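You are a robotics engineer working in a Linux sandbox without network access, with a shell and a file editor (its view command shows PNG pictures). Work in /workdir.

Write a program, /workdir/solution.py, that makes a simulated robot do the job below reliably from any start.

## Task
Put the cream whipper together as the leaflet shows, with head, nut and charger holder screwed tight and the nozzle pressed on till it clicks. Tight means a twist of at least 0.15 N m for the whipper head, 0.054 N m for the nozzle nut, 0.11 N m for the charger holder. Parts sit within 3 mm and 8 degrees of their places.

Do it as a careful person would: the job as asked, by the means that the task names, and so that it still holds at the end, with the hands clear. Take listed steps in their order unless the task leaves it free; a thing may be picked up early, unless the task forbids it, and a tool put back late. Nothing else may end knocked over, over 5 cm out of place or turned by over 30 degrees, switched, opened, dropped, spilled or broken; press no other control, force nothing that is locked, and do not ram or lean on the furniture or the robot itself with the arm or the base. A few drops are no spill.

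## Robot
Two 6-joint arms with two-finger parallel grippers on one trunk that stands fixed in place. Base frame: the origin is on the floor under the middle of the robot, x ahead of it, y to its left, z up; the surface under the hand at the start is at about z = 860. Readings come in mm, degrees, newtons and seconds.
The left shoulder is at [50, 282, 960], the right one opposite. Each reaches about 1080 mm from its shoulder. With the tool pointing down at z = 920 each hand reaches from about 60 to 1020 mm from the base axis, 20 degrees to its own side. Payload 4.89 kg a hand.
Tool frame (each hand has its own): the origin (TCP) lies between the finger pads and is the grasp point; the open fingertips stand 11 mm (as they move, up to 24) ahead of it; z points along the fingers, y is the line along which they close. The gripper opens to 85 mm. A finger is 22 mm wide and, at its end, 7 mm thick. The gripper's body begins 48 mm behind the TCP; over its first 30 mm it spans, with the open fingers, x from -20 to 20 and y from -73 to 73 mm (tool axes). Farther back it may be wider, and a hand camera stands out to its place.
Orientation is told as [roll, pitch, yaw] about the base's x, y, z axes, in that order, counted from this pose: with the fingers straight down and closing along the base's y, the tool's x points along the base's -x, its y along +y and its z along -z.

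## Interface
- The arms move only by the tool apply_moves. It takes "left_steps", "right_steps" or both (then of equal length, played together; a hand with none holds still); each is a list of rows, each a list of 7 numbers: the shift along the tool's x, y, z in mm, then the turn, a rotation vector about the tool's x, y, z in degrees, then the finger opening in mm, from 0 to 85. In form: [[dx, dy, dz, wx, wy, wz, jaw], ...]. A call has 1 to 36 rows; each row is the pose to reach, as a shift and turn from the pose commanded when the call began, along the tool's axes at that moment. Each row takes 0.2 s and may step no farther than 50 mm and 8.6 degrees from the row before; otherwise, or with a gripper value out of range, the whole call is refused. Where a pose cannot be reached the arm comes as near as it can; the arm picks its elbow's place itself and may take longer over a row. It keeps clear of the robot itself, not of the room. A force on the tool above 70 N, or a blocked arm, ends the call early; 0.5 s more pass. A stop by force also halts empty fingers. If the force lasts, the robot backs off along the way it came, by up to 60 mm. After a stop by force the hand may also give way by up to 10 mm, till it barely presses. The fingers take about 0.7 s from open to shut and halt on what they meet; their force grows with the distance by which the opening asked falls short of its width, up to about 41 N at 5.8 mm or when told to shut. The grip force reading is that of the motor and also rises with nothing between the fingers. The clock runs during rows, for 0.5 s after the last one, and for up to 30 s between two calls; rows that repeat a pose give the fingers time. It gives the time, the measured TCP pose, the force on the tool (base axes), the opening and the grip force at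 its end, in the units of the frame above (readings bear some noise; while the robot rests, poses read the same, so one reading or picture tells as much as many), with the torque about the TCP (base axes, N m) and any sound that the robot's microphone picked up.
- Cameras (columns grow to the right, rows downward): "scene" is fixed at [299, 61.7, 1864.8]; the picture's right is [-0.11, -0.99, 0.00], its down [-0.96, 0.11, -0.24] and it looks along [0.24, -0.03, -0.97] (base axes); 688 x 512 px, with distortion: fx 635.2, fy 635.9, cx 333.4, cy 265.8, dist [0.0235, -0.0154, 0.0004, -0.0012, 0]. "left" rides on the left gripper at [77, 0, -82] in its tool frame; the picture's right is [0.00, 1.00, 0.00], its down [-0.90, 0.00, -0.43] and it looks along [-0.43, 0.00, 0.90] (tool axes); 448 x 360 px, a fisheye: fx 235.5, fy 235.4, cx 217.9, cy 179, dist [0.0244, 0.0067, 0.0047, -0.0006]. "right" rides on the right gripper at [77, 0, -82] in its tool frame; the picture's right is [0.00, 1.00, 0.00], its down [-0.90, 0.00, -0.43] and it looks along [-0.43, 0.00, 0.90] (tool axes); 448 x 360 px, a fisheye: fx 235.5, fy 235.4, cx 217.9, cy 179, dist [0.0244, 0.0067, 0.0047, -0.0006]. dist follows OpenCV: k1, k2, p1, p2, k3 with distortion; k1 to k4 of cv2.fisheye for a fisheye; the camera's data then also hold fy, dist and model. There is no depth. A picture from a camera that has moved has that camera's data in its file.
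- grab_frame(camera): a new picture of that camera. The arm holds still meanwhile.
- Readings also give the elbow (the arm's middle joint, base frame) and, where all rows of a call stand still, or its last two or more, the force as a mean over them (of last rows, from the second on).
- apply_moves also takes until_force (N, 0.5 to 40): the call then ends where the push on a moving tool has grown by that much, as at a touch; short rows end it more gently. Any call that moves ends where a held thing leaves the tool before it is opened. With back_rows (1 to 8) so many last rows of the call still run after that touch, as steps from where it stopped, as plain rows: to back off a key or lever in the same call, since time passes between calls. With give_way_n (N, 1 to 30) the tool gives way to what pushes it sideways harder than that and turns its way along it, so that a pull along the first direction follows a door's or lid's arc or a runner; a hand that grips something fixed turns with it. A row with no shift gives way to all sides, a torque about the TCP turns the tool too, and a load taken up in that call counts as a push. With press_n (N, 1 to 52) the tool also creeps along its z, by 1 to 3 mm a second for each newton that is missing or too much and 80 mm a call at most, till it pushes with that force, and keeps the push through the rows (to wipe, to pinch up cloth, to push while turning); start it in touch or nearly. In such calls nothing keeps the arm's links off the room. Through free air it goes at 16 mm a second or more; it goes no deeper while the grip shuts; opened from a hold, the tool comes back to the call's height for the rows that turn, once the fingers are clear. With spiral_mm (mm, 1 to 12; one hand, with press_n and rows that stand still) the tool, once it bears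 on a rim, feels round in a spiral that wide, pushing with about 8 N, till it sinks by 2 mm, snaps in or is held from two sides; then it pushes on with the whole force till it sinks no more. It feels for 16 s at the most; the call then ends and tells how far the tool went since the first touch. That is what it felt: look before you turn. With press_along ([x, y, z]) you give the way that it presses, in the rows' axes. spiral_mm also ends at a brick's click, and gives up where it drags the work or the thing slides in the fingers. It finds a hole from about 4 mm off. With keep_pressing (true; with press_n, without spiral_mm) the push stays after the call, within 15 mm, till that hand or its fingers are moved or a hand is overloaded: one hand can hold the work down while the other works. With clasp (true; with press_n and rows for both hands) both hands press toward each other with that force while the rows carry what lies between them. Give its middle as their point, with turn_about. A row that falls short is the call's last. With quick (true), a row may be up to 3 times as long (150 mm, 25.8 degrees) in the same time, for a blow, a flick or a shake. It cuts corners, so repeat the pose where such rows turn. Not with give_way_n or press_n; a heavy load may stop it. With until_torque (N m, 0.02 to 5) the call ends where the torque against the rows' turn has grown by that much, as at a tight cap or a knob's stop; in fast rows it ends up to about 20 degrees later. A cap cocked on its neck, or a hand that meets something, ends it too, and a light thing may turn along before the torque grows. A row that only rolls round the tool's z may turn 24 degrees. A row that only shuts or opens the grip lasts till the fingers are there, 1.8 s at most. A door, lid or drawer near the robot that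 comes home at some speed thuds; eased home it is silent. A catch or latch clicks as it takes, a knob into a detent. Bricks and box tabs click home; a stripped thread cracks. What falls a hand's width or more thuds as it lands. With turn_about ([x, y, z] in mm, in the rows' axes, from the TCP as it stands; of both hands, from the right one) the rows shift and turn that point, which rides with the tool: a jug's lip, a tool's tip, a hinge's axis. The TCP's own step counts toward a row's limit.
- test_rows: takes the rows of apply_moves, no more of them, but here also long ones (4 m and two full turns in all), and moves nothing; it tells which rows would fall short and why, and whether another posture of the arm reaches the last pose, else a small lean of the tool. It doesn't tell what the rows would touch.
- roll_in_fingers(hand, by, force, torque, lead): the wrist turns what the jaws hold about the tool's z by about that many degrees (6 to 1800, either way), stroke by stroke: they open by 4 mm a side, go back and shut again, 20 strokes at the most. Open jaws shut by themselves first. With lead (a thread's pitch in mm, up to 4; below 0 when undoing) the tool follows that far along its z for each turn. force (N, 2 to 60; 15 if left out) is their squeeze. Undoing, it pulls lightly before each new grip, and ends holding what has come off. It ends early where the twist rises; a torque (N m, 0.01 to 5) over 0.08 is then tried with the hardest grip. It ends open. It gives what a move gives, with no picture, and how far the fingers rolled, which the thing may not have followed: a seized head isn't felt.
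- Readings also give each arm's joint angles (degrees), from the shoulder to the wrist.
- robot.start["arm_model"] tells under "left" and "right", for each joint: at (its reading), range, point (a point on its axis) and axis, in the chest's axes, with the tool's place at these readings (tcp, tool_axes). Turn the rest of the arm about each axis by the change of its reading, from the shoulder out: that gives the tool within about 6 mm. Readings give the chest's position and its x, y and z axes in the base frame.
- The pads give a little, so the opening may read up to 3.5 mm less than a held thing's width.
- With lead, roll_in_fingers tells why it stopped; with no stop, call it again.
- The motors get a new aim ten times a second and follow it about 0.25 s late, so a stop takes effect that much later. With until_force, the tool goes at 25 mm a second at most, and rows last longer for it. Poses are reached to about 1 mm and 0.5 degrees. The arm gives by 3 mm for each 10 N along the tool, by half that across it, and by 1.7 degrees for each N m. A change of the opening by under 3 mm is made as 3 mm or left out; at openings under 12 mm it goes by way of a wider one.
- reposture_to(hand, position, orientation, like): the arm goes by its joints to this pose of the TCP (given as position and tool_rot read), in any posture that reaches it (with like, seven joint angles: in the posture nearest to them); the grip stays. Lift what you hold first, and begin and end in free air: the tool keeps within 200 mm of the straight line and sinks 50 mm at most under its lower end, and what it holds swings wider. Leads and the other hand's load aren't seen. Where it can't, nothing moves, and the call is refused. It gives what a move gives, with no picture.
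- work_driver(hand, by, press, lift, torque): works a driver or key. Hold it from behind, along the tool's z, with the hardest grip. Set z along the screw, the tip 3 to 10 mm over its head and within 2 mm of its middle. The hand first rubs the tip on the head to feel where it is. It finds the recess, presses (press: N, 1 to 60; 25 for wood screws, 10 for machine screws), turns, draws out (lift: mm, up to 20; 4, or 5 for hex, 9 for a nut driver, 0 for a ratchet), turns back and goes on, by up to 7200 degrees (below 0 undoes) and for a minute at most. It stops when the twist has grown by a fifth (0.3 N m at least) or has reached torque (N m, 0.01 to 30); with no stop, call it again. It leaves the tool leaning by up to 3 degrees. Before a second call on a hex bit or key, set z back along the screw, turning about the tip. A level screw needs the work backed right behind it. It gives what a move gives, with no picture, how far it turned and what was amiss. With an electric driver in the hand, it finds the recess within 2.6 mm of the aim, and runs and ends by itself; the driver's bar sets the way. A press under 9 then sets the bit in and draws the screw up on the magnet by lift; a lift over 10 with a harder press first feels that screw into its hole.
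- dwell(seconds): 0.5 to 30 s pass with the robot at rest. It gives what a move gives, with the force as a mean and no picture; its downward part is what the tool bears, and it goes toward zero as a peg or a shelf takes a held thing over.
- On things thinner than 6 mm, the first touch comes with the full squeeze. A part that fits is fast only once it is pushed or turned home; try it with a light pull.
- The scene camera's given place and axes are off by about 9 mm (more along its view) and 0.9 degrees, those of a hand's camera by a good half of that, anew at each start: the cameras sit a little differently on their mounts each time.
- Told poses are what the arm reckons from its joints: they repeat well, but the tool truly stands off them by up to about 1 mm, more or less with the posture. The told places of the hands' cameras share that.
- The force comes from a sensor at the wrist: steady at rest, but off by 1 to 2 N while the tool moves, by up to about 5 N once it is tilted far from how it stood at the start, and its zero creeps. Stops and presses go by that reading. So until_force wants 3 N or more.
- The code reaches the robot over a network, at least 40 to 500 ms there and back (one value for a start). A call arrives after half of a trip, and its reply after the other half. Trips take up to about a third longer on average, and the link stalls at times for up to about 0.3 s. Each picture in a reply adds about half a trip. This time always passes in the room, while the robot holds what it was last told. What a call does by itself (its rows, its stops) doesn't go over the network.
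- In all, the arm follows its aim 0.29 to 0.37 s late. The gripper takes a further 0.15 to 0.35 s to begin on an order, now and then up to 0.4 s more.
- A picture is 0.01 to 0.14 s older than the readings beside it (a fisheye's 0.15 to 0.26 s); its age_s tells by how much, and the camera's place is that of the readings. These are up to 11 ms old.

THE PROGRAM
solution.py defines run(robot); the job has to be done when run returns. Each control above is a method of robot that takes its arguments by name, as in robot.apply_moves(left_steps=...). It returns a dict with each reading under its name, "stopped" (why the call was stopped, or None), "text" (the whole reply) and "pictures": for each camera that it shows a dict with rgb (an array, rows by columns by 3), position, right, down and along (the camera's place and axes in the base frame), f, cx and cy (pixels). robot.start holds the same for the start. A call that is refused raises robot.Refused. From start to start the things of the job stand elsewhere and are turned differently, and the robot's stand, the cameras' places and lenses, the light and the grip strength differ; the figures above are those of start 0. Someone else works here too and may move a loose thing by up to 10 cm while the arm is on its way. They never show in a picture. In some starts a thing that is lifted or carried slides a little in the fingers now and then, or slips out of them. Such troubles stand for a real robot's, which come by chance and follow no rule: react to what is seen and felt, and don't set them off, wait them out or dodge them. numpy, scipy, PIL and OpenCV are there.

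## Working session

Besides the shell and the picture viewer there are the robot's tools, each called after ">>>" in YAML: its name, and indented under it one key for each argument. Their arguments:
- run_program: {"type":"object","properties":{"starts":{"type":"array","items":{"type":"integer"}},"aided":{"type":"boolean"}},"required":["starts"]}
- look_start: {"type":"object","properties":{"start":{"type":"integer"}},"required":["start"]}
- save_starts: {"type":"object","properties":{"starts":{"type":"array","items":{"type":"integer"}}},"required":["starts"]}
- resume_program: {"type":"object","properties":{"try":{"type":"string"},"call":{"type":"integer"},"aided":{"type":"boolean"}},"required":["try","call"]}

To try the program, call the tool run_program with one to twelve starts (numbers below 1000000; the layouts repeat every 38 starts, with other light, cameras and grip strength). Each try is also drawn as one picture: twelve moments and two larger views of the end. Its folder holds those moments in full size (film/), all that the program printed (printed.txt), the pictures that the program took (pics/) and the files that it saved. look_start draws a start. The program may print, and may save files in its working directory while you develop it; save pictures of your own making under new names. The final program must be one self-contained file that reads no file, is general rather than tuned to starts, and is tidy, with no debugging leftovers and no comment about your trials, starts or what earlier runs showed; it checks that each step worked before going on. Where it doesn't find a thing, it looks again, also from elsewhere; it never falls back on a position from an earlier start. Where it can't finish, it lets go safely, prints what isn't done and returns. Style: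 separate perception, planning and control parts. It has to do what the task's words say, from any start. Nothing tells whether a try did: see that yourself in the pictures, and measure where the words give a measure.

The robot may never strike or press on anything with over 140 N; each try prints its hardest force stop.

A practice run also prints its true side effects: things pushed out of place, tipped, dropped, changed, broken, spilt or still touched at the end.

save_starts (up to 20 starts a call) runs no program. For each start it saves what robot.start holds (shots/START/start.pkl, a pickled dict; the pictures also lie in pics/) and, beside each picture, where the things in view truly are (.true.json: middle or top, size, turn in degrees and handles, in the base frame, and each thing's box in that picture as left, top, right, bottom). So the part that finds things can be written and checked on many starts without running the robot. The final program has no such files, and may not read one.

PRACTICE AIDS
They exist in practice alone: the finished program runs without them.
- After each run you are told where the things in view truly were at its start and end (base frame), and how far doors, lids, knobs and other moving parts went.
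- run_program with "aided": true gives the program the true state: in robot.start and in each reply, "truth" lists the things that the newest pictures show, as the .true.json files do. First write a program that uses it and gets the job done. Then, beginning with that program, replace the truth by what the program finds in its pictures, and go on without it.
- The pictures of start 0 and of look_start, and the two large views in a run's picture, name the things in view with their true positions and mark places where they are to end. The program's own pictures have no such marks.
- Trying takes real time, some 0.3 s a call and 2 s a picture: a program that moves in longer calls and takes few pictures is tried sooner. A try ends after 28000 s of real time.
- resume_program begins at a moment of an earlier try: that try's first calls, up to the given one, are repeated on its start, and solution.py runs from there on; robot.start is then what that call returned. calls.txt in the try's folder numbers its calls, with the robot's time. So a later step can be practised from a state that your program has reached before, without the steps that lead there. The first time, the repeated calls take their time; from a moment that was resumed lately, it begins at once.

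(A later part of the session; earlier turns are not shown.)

```bash
cd /workdir && ls && wc -l src/*.py solution.py && ls runs | tail -15
```

```text
dev
pics
runs
shots
solution.py
src
start0
   459 src/a_shapes.py
   154 src/b_view.py
   252 src/c_find.py
    65 src/d_kin.py
   432 src/e_plan.py
   138 src/f_arm.py
   518 src/g_job.py
  2136 solution.py
  4154 total
034_start53
034_start54
034_start55
034_start56
034_start57
035_start51
035_start54
035_start76
035_start77
035_start78
035_start80
035_start82
035_start83
035_start86
035_start88
```

```bash
cd /workdir && cat src/g_job.py
```

```text
class Cell:
    """Both arms at the table: gets them about and keeps the scene up to date by looking."""

    STATIONS = (330, 200, 65)

    def __init__(self, robot):
        self.link = Link(robot)
        self.arms = [Arm(self.link, "left"), Arm(self.link, "right")]
        self.scene, self.steadying = None, None

    def park(self, arm):
        place = parking(arm)
        if np.linalg.norm(arm.aim.p - place.p) > 20:
            arm.move(*([place] if self.scene is None else route(arm, self.scene, place)))

    def go(self, arm, goal):
        for other in self.arms:
            if other is not arm and self.steadying is None:
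                self.park(other)
        arm.move(*route(arm, self.scene, goal), stride=45 if arm.load is None else 28)

    def other(self, arm):
        return self.arms[arm is self.arms[0]]

    def carry(self, arm, goal):
        """Brings a held part low across the board, then up and over the whipper."""
        for pose in (plan_ascent(arm, self.scene, goal), goal):
            if pose is not None:
                self.go(arm, pose)

    def preshape(self, arm, opening):
        """Sets the empty jaws, higher up if they would meet something here."""
        if abs(arm.opening - opening) > 2:
            pose = headroom(arm, self.scene, opening)
            if pose.p[2] > arm.aim.p[2]:
                arm.move(pose)
            arm.set_jaw(opening)

    def steady(self, plan):
        """Holds the bottle from the side."""
        arm = plan.arm
        self.preshape(arm, 85)
        self.go(arm, plan.release)
        self.steadying, self.scene.steadying_arm = plan, [arm_skin(arm, plan.grasp, 2 * BOTTLE.radius)]
        if arm.feel(plan.release, plan.grasp.p - plan.release.p, force=8, pace=5):
            raise Setback("the fingers met something on the way to the bottle")
        if abs(arm.set_jaw(0) - 2 * BOTTLE.radius) > 4:
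            raise Setback("the jaws did not close on the bottle")

    def release_bottle(self):
        plan = self.steadying
        if plan is not None:
            with contextlib.suppress(Setback):
                self.park(self.other(plan.arm))
            self.steadying, self.scene.steadying_arm = None, []
            plan.arm.set_jaw(85)
            plan.arm.move(plan.release, stride=15)

    def views_from(self, arm, poses):
        views = []
        for pose in poses:
            self.go(arm, pose)
            views.append(arm.view())
        return views

    def find_table(self):
        """Finds the board from where the hands are, else from other places high above the table."""
        for x, y in [(None, None), (480, 260), (380, 300), (600, 220)]:
            if x is not None:
                for arm in self.arms:
                    arm.move(tool_pose([x, arm.side * y, 1210]))
            board = find_board([arm.view() for arm in self.arms])
            if board is not None:
                self.scene = Scene(board)
                return
        raise Impasse("the board with the gasket on its post is not to be seen")

    def sweep(self, arm, across=-25):
        """Views of the arm's own half of the board."""
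        board, height = self.scene.board, self.scene.top + 65 - BOARD_TOP
        poses = [tool_pose(board.to_world([across, arm.side * y, height]), board.yaw) for y in self.STATIONS]
        return self.views_from(arm, [pose for pose in poses if arm.reaches(pose)])

    def set_up(self):
        """Finds the bottle, learns how both cameras sit from it, and finds the parts."""
        scene = self.scene
        for across in (-25, 15, -60):
            views = {arm: self.sweep(arm, across) for arm in self.arms}
            _, bottle = best_of(search(views[arm], attitudes(BOTTLE), scene, []) for arm in self.arms)
            if bottle is not None and all(self.learn_mount(arm, bottle, views[arm]) for arm in self.arms[::-1]):
                break
        else:
            raise Impasse("the bottle is not to be seen")
        self.update([view for arm in self.arms for view in views[arm]])
        for arm in self.arms:
            arm.mount = adjust_mount(views[arm], arm.mount, scene)

    def learn_mount(self, arm, bottle, views):
        """Calibrates a camera over the bottle and adds the views taken for it; False if no bottle is there."""
        bottle = self.scene.parts.get("bottle", bottle)
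        above = bottle.pose.p + Z * (BOTTLE.height + 40)
        middle = -arm.side * arm.kinematics.solve(tool_pose(above))[5]
        close = self.views_from(arm, [tool_pose(above, middle + yaw) for yaw in (-120, 0, 120)])
        mount, bottle, share = calibrate(close, bottle)
        if share < 0.55:
            self.scene.parts.pop("bottle", None)
            return False
        arm.mount, self.scene.parts["bottle"] = mount, bottle
        views += close
        for view in views:
            view.set_mount(mount)
        return True

    def update(self, views):
        """Brings the scene in line with views of the whole board."""
        scene = self.scene
        score, landmark = find_whipper(views, scene)
        if score > SEEN:
            scene.move_whipper(landmark)
        known = scene.fixtures + [scene.parts[name] for name in scene.fitted]
        for name, shape in PARTS.items():
            if name not in scene.fitted:
                score, thing = search(views, attitudes(shape), scene, known)
                scene.parts.pop(name, None)
                if score > SEEN:
                    scene.parts[name] = thing
                    known.append(thing)

    def survey(self, across):
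        self.update([view for arm in self.arms for view in self.sweep(arm, across)])

    def look_at_part(self, arm, name):
        """Measures a loose part close up."""
        scene, thing = self.scene, self.scene.parts[name]
        views = self.views_from(arm, viewpoints(arm, scene, thing, 2 if thing.standing else 3))
        score, seen = best_of(recognise(views, guesses, thing.middle, scene.floors(thing.middle), scene.others(name))
                              for guesses in attitudes(thing.shape))
        if score < SEEN:
            raise Lost(f"the {name} is no longer where it was")
        scene.parts[name] = seen

    def look_at_whipper(self, arm):
        """Measures the whipper close up; returns the views."""
        scene = self.scene
        for _ in range(3):
            before = scene.landmark
            views = self.views_from(arm, viewpoints(arm, scene, before, 2))
            score, seen = find_whipper(views, scene)
            if score < SEEN:
                break
            scene.move_whipper(seen)
            if flat_distance(seen.pose.p, before.pose.p) < 12:
                return views
        raise Lost("the whipper is no longer where it was")

    def whipper_has_moved(self, arm, view):
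        """Whether one view past the held part shows the whipper off its place."""
        landmark, covers = self.scene.landmark, self.scene.on_landmark + [arm.load.carried_by(arm.pose)]
        if view.sees(landmark.face, covers).mean() < 0.4:
            return False
        score, seen = track([view], landmark, covers, 5)
        return score < SEEN or flat_distance(seen.pose.p, landmark.pose.p) > 2.5


class Job:
    """Fits the parts one by one, checks each, and tries again where a step goes wrong."""

    TRIES = 12
    MOST_SLIDE = 7.0

    def __init__(self, cell):
        self.cell, self.scene, self.arm = cell, cell.scene, cell.arms[0]
        self.on_seat, self.way_back = False, None

    def bring_in(self):
        """Takes parts that lie at the board's very edge further in, before a jolt rolls them off."""
        for name in at_the_edge(self.scene):
            try:
                self.handle(name)
            except Setback as setback:
                print(f"{name}: {setback}")
            self.free_hands()

    def fit(self, name, on_seat=False):
        self.on_seat, lost = on_seat, False
        for attempt in range(self.TRIES):
            try:
                if lost or not (self.on_seat or name in self.scene.parts):
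                    self.cell.survey((-60, -25, 15)[attempt % 3])
                if not self.on_seat and name in self.scene.parts:
                    if attempt:
                        self.check_part_beneath()
                    self.fetch(name)
                    self.insert(name)
                    self.secure(name)
                elif lost and name == "gasket":
                    self.square_up()
                self.finish(name)
                return
            except Setback as setback:
                print(f"{name}: {setback}")
                lost = isinstance(setback, Lost) or (attempt > 1 and not self.on_seat)
                self.free_hands()
        raise Impasse(f"the {name} could not be fitted")

    def check_part_beneath(self):
        """Sees to it that the part fitted last, if it only lies in its seat, has not been knocked out of it."""
        if self.scene.fitted[-1] in LAID_IN:
            self.fit(self.scene.fitted[-1], on_seat=True)
            self.on_seat = False

    def fetch(self, name):
        if not any(self.handle(name) for _ in range(5)):
            raise Setback(f"the {name} does not come to stand")

    def handle(self, name):
        """Takes a loose part; True if it is now held ready for its seat, False if it was set down again."""
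        cell, plan = self.cell, plan_handling(self.cell.arms, self.scene, name)
        arm = self.arm = plan.arm
        cell.preshape(arm, 70)
        if plan.release is None:
            cell.look_at_whipper(arm)
        cell.look_at_part(arm, name)
        plan = plan_handling([arm], self.scene, name)
        self.hover(name, plan.grasp)
        self.check_still_there(name)
        self.take(name, plan.grasp)
        self.way_back = plan.grasp
        self.withdraw(20)
        if plan.release is not None:
            self.set_down(plan.release)
        return plan.release is None

    def hover(self, name, grasp):
        """Brings the open fingers to just above a part."""
        thing = self.scene.parts[name]
        opening, top = grip_on(thing.seen_from(grasp)).opening, thing.top
        self.cell.preshape(self.arm, opening)
        self.cell.go(self.arm, grasp.shifted(way_up(grasp) * (top + 14 - grasp.to_world(Z * fingertip(opening))[2])))

    def check_still_there(self, name):
        views, thing, others = [self.arm.view()], self.scene.parts[name], self.scene.others(name)
        score, seen = track(views, thing, others, 6)
        if score < FAINTLY_SEEN:
            raise Lost(f"the {name} is not under the fingers")
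        if np.linalg.norm(seen.middle - thing.middle) > 3.5 and score > polish(views, thing, others)[0] + 0.12:
            self.scene.parts[name] = seen
            raise Setback(f"the {name} has shifted")

    def descend(self, grasp):
        arm, up = self.arm, way_up(grasp)
        drop = up * ((arm.aim.p - grasp.p) @ up)
        if arm.feel(grasp.shifted(drop), -drop, force=6, pace=4):
            tips = [(x, y * (arm.opening / 2 + 4), fingertip(arm.opening)) for x in (-8, 0, 8) for y in (-1, 1)]
            self.scene.felt.append(arm.pose.to_world(tips))
            raise Setback("the fingers met something on the way down")

    def take(self, name, grasp):
        """Closes the jaws on a part from just above; returns the torque sensor's zero."""
        arm, grip, zero = self.arm, grip_on(self.scene.parts[name].seen_from(grasp)), self.arm.twist
        self.descend(grasp)
        zero = (zero + arm.twist) / 2
        if abs(arm.set_jaw(0) - grip.width) > 2.5:
            raise Setback(f"the jaws did not close on the {name} as they should")
        self.scene.felt.clear()
        load = self.scene.remove(name).seen_from(arm.pose)
        between_pads = load.pose.to_world(Z * load.pose.to_local(Z * 16)[2])
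        arm.load = load.shifted(-Y * (between_pads[1] + grip.off_centre))
        return zero

    def let_go(self, opening=None):
        """Opens the jaws and enters the part in the scene where it was held."""
        arm, load = self.arm, self.arm.load
        self.scene.parts[load.shape.name], arm.load, self.way_back = load.carried_by(arm.pose), None, None
        arm.ease()
        arm.set_jaw(opening or grip_on(load).opening)

    def withdraw(self, height):
        arm = self.arm
        arm.follow([arm.aim.shifted(way_up(arm.aim) * height * share) for share in (0.1, 0.3, 0.6, 1)])

    def set_down(self, release):
        arm, name = self.arm, self.arm.load.shape.name
        self.cell.go(arm, release.shifted(Z * 20))
        arm.feel(release.shifted(Z * 12), -Z * 17)
        self.let_go()
        self.withdraw(self.scene.parts[name].top - BOARD_TOP + 15)

    def insert(self, name):
        """Carries the held part to its seat and lowers it until it bears."""
        cell, arm, seat = self.cell, self.arm, SEATS[name]
        seated = plan_insertion(arm, self.scene)
        cell.carry(arm, seated.shifted(Z * (seat.entry + 14)))
        self.on_seat, view, as_taken = True, arm.view(), arm.load
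        if name == "gasket":
            arm.load = find_held_ring(view, arm.load)
        moved = cell.whipper_has_moved(arm, view)
        if moved:
            cell.look_at_whipper(arm)
        if moved or arm.load is not as_taken:
            seated = plan_insertion(arm, self.scene)
            cell.go(arm, seated.shifted(Z * (seat.entry + 14)))
        if name == "gasket":
            arm.feel(seated.shifted(Z * (seat.entry + 8)), -Z * 8)
        else:
            self.find_hole(name, seated.shifted(Z * seat.touch))
        self.way_back = None

    def land(self, bearing_pose, rise):
        """Lowers the held part from that far above a pose; returns how much higher it came to bear."""
        arm, start = self.arm, bearing_pose.shifted(Z * rise)
        if arm.aim.p[2] < start.p[2]:
            arm.follow([arm.aim.at_height(start.p[2]), start])
        if not arm.feel(start, -Z * (rise + 5)) or arm.pose.p[2] < bearing_pose.p[2] - 3:
            raise Setback(f"the {arm.load.shape.name} did not meet its seat")
        return arm.pose.p[2] - bearing_pose.p[2]

    def find_hole(self, name, bearing_pose):
        """Sets the held part on its seat.

        Where it lands too high it is on a rim or has slid in the fingers: landings close by tell which.
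        """
        seat = SEATS[name]
        step = min(0.6 * (seat.rim - seat.touch), self.MOST_SLIDE)
        places = [bearing_pose] + [bearing_pose.shifted(radius * heading(angle))
                                   for radius, count in ((1.2, 6), (2.4, 9)) for angle in range(0, 360, 360 // count)]
        heights = []
        for place in places:
            heights.append(self.land(place, heights[-1] + 5.5 if heights else seat.entry - seat.touch + 9))
            if min(heights) < np.clip(max(heights) - step, step, self.MOST_SLIDE):
                break
        if min(heights) > self.MOST_SLIDE:
            raise Setback(f"the {name} does not go onto its seat")
        if min(heights) < heights[-1]:
            low = [place.p for place, height in zip(places, heights) if height < min(heights) + step / 2]
            if self.land(Pose(np.mean(low, axis=0), bearing_pose.R), heights[-1] + 3) > min(heights) + step:
                raise Setback(f"the {name} does not go onto its seat")

    def secure(self, name):
        """Sends the held part home from where it bears on its seat, and lets it go."""
        if name in THREADS:
            self.run_down(name)
        else:
            if name == "nozzle":
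                self.push_till_click((28, 36, 43))
            self.let_go(16 if name == "gasket" else None)
        self.withdraw(30)
        if name == "gasket":
            self.square_up()

    def run_down(self, name):
        """Screws the held part down, stroke by stroke, till it is snug.

        A thread beside the bottle's axis would swing the bottle about, so that is held once the thread has taken.
        """
        thread, home = THREADS[name], self.scene.home(name).pose.p
        gap = min(self.arm.load.carried_by(self.arm.pose).pose.p[2] - home[2], SEATS[name].touch)
        for count in itertools.count():
            arm, stroke = self.arm, self.arm.stroke(self.arm.angles)
            snug = arm.press(arm.rolled(stroke - 2, 12), self.push if count else thread.press, until_torque=thread.snug)
            gap -= thread.pitch * (stroke - arm.stroke(arm.angles)) / 360
            self.let_go()
            self.scene.seat(name, max(gap, 0))
            self.withdraw(thread.lift)
            if snug or gap < -2:
                return
            if count or SEATS[name].base == "bottle":
                grasp = plan_regrip(arm, self.scene, name).grasp
                arm.roll_toward(grasp)
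                self.take(name, grasp)
            else:
                self.withdraw(30)
                self.take_with_help(name, FULL_STROKE)

    @property
    def push(self):
        """The push on a part that is screwed; unless the bottle is held, that has to keep it from turning."""
        return 14 if self.cell.steadying is None else 5

    def take_with_help(self, name, stroke):
        """Grips a part on the whipper, with the other hand on the bottle if there is room; returns the twist's zero."""
        cell = self.cell
        plan = None if cell.steadying else plan_steadying(cell.arms, self.scene, name)
        if plan is not None:
            self.arm = cell.other(plan.arm)
            cell.steady(plan)
            cell.preshape(self.arm, 70)
            cell.look_at_whipper(self.arm)
        grasp = plan_regrip(self.arm, self.scene, name, stroke).grasp
        self.hover(name, grasp)
        return self.take(name, grasp)

    def push_till_click(self, forces):
        for force in forces:
            self.arm.press([self.arm.aim] * 6, force)
            if "snap" in self.cell.link.readings["text"]:
                return

    def square_up(self):
        """Centres the gasket and the tube on the bottle's neck by two pinches across each other."""
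        arm, width = self.arm, 2 * MOUTH.radius
        neck = self.scene.parts["bottle"].pose.p + Z * (BOTTLE.height - 6)
        first, second = plan_fingering(arm, self.scene, "gasket", neck, width, (0, -90))
        self.cell.preshape(arm, 70)
        self.cell.go(arm, first.shifted(Z * 28))
        self.descend(first)
        for pose in (first, second):
            arm.roll_toward(pose)
            arm.set_jaw(width - 3)
            arm.set_jaw(width + 14)
        self.withdraw(30)

    def touch_top(self, name):
        """Feels with shut fingertips how much too high a part sits on its seat; None if it isn't there."""
        arm, top = self.arm, self.scene.home(name).pose.p + Z * PARTS[name].height
        (pose,), rise = plan_fingering(arm, self.scene, name, top, 0), SEATS[name].entry + 5
        self.cell.preshape(arm, 0)
        self.cell.go(arm, pose.shifted(Z * rise))
        return arm.pose.p[2] - pose.p[2] if arm.feel(pose.shifted(Z * rise), -Z * (rise + 5)) else None

    def inspect(self, name):
        """The part as it sits on the whipper, or None if it isn't there."""
        scene = self.scene
        scene.seat(name)
        self.cell.preshape(self.arm, 70)
        try:
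            views = self.cell.look_at_whipper(self.arm)
        except Lost:
            if scene.landmark.shape.name == name:
                return None
            raise
        if name == "nut":
            high = self.touch_top(name)
            self.withdraw(20)
            return None if high is None else scene.parts[name].shifted(Z * high)
        return find_newest(views, scene)

    def finish(self, name):
        """Checks that a part sits as it should, and makes it tight if it is screwed."""
        scene, seen = self.scene, self.inspect(name)
        self.on_seat = seen is not None
        if seen is None:
            scene.remove(name)
            raise Lost(f"the {name} is not on the whipper")
        if np.linalg.norm(seen.middle - scene.home(name).middle) > 2.6 or seen.pose.axis[2] < np.cos(np.radians(6)):
            scene.parts[name] = seen
            self.mend(name)
            raise Setback(f"the {name} did not sit right")
        if name in THREADS and not self.tighten(name):
            self.mend(name)
            raise Setback(f"the {name} did not come tight")

    def mend(self, name):
        """Works on a part that sits too high, askew or loose."""
        if name == "gasket":
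            self.square_up()
        elif name == "nozzle":
            if self.touch_top(name) is not None:
                self.push_till_click((40, 52))
                self.arm.ease()
        elif name in THREADS:
            self.take_with_help(name, LAST_STROKE)
            self.arm.press(self.arm.rolled(self.arm.stroke(self.arm.angles) - 330, 12), self.push)
            self.secure(name)
        else:
            grasp = plan_regrip(self.arm, self.scene, name, LAST_STROKE).grasp
            self.hover(name, grasp)
            self.take(name, grasp)
            self.withdraw(SEATS[name].entry + 10)
            self.insert(name)
            self.secure(name)

    def tighten(self, name):
        """Twists a snug part on in small steps; True if it came tight."""
        thread, zero, twists = THREADS[name], self.take_with_help(name, LAST_STROKE), [0.0]
        while twists[-1] < thread.tight and len(twists) < LAST_STROKE / 2:
            self.arm.press(self.arm.rolled(2, 2), self.push)
            twists.append(self.arm.twist - zero)
        self.let_go()
        self.scene.seat(name)
        self.free_hands()
        return twists[-1] >= thread.tight or sorted(twists)[-4] >= thread.enough

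    def free_hands(self):
        """Puts back what the hand holds, or leaves it on its seat, and draws the hands away."""
        arm = self.arm
        if arm.load is not None and self.way_back is not None:
            self.on_seat = False
            with contextlib.suppress(Setback):
                self.withdraw(SEATS[arm.load.shape.name].entry + 10)
                self.set_down(self.way_back)
        with contextlib.suppress(Setback):
            if arm.load is not None:
                arm.feel(arm.aim, Z * (TABLE_TOP - arm.load.carried_by(arm.aim).bottom), pace=2)
                self.let_go()
            elif arm.jaw < arm.opening - 2:
                arm.set_jaw(arm.opening + 12)
            self.withdraw(45)
            self.cell.release_bottle()


def run(robot):
    cell, to_do = Cell(robot), list(SEATS)
    try:
        cell.find_table()
        cell.set_up()
        job = Job(cell)
        job.bring_in()
        while to_do:
            job.fit(to_do[0])
            to_do.pop(0)
        print("The whipper is put together.")
    except (Setback, Impasse) as reason:
        print(f"Stopped: {reason}. Not fitted: {', '.join(to_do)}.")
    for arm in cell.arms:
        with contextlib.suppress(Setback):
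            cell.park(arm)
```

```bash
cd /workdir && cat dev/inj.py dev/build.py dev/log.py && python3 dev/build.py dbg.py log.py inj.py && wc -l solution.py
```

```text
import random as _rnd
_c2=Link.call; _I={'todo':set(_rnd.sample(['tube','gasket','head','head'],2)+_rnd.sample(['nut','nozzle','charger','holder'],3))}
def _inject(self,control,**kw):
    if control=='apply_moves' and len(kw)==1 and _S['cell']:
        key=list(kw)[0]; arm=[a for a in _S['cell'].arms if key.startswith(a.name)][0]; rows=kw[key]
        if arm.load is not None and arm.load.shape.name in _I['todo']:
            name=arm.load.shape.name; b=_S['cell'].scene.parts['bottle'].pose.p
            at=[arm.load.carried_by(arm.aim@Pose(r[:3],turn(r[3:6]))) for r in rows]
            ks=[i for i,t in enumerate(at[:-1]) if t.bottom>1000 and flat_distance(t.middle,b)<55]
            if ks:
                _I['todo'].discard(name); k=_rnd.choice(ks); f=_rnd.random(); prev=rows[k-1] if k else [0]*7
                last=[a*f+c*(1-f) for a,c in zip(rows[k][:6],prev[:6])]
                _c2(self,control,**{key:rows[:k]+[last+[0]]})
                r=_c2(self,control,**{key:[[0,0,0,0,0,0,min(85,arm.opening+8)]]}); _l('   INJECTED DROP',name,r[arm.name+'_position']); print('DROP',name)
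                r=_c2(self,control,**{key:[[0,0,0,0,0,0,0]]}); return dict(r,stopped='stopped: the held thing left the tool')
    return _c2(self,control,**kw)
Link.call=_inject
Job.TRIES=6
import sys,glob
src=''.join(open(f).read() for f in sorted(glob.glob('/workdir/src/*.py')))
open('/workdir/dev/core.py','w').write(src)
for f in sys.argv[1:]: src+='\n'+open('/workdir/dev/'+f).read()
open('/workdir/solution.py','w').write(src.rstrip('\n')+'\n')

import time as _time, traceback as _tb
_LOG=open('log.txt','w'); _S={'link':None,'T':{},'n':0,'views':[],'cell':None}
def _l(*a):
    c=_S['link'].readings['clock'] if _S['link'] else 0
    print(f"[{_S['n']} {c:.0f}]",*a,file=_LOG,flush=True)
def _th(t):
    if t is None: return 'None'
    s=f"{t.shape.name} {np.round(t.pose.p,1)} "+(f"yaw{t.pose.yaw:.0f} tilt{np.degrees(np.arccos(min(1,t.pose.axis[2]))):.1f}" if t.standing else f"az{bearing(t.pose.axis):.0f}")
    g=_S['T'].get(NAMES.get(t.shape.name))
    if g:
        c=t.middle+(t.pose.R[:,1]*8 if t.shape is HEAD else 0)
        s+=f" | true d{np.round(c[:2]-g['centre'][:2],1)} z{g['foot_top_z']} tilt{g['tilt']}"
    return s
_call=Link.call
def _c(self,control,**kw):
    _S['link']=self; _S['n']+=1
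    r=_call(self,control,**kw)
    for t in r.get('truth') or []:
        if t['name'] in NAMES.values():
            o=_S['T'].get(t['name'])
            if o and np.linalg.norm(np.subtract(o['centre'],t['centre']))>2.5 and not any(a.load is not None and NAMES[a.load.shape.name]==t['name'] for a in _S['cell'].arms): _l('   TRUTH',t['name'],o['centre'],'->',t['centre'],'tilt',t['tilt'])
            _S['T'][t['name']]=t
    extra=[x[:140] for x in r['text'].split('\n') if x.startswith('heard')]
    if control=='apply_moves':
        h='left' if 'left_steps' in kw else 'right'; o={k:v for k,v in kw.items() if not k.endswith('steps')}
        if o or r['stopped'] or extra or len(kw[h+'_steps'])==1: _l('  mv',h[0],len(kw[h+'_steps']),*[f'{k[:9]}={v}' for k,v in o.items()],r[h+'_position'],r[h+'_tool_rot'][2],'F',r[h+'_ft_force'],'Tz',r[h+'_ft_torque'][2],'w',r[h+'_grip_width'],(r['stopped'] or '')[:45],*extra)
    return r
Link.call=_c
_view=Arm.view
def _v(self):
    v=_view(self); v.n=_S['n']
    _S['views'].append(dict(n=v.n,arm=self.name,tool=(v.tool.p,v.tool.R),opening=self.opening,mount=self.mount,load=self.load and (self.load.shape.name,self.load.pose.p,self.load.pose.R),truth=dict(_S['T']),
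        parts={k:(t.pose.p,t.pose.R) for k,t in _S['cell'].scene.parts.items()} if _S['cell'].scene else {},fitted=list(_S['cell'].scene.fitted) if _S['cell'].scene else [],board=_S['cell'].scene and (_S['cell'].scene.board.p,_S['cell'].scene.board.R)))
    return v
Arm.view=_v
_depth=[0]
def _wrap(name,fmt):
    f=globals()[name]
    def g(*a,**k):
        _depth[0]+=1; t0=_time.process_time()
        try: r=f(*a,**k)
        finally: _depth[0]-=1
        if _depth[0]==0: _l(name,fmt(r,*a),f'({_time.process_time()-t0:.1f}s)')
        return r
    globals()[name]=g
_st=lambda r,vs,*a:f"{[v.n for v in vs] if len(vs)<4 else len(vs)} {r[0]:.2f} {_th(r[1])}"
for _n in('search','recognise','track','find_whipper','gauge'): _wrap(_n,_st)
_wrap('calibrate',lambda r,*a:f"{r[0]} {r[2]:.2f} {_th(r[1])}"); _wrap('adjust_mount',lambda r,*a:r); _wrap('find_board',lambda r,*a:r and (r.p,r.yaw))
_ps=lambda p:p and f"{np.round(p.p,1)} yaw{bearing(-p.R[:,0]):.0f} ax{np.round(p.axis,2)}"
_wrap('plan_handling',lambda r,*a:f"{a[2]} {r.arm.name} merit {r.merit:.1f} {_ps(r.grasp)} -> {_ps(r.release)}")
for _n in('plan_insertion','plan_ascent'): _wrap(_n,lambda r,*a:_ps(r))
for _n in('plan_steadying','plan_regrip'): _wrap(_n,lambda r,*a:r and f'{r.arm.name} {r.merit:.1f} {_ps(r.grasp)}')
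def _meth(cls,name):
    f=getattr(cls,name)
    def g(self,*a,**k):
        if name!='land': _l('>',name,*[x for x in a if isinstance(x,str)])
        try:
            r=f(self,*a,**k)
            if isinstance(r,float): _l('  =',name,round(r,1))
            return r
        except Setback as e: _l('!! in',name,e); raise
    setattr(cls,name,g)
for _n in('fit','bring_in','handle','set_down','insert','secure','tighten','finish','mend','square_up','touch_top','free_hands','land'): _meth(Job,_n)
for _n in('survey','steady'): _meth(Cell,_n)
_ci=Cell.__init__
def _cinit(self,robot): _S['cell']=self; _ci(self,robot)
Cell.__init__=_cinit
_run=run
def run(robot):
    try: _run(robot)
    except Exception: _l(_tb.format_exc()); print(_tb.format_exc()[-600:])
    finally:
        pickle.dump(_S['views'],open('views.pkl','wb')); sc=_S['cell'].scene
        print('END',_S['n'],_S['link'].readings['clock'],sc and sc.fitted[-1]); _l('END',sc and sc.fitted)
2136 solution.py
```

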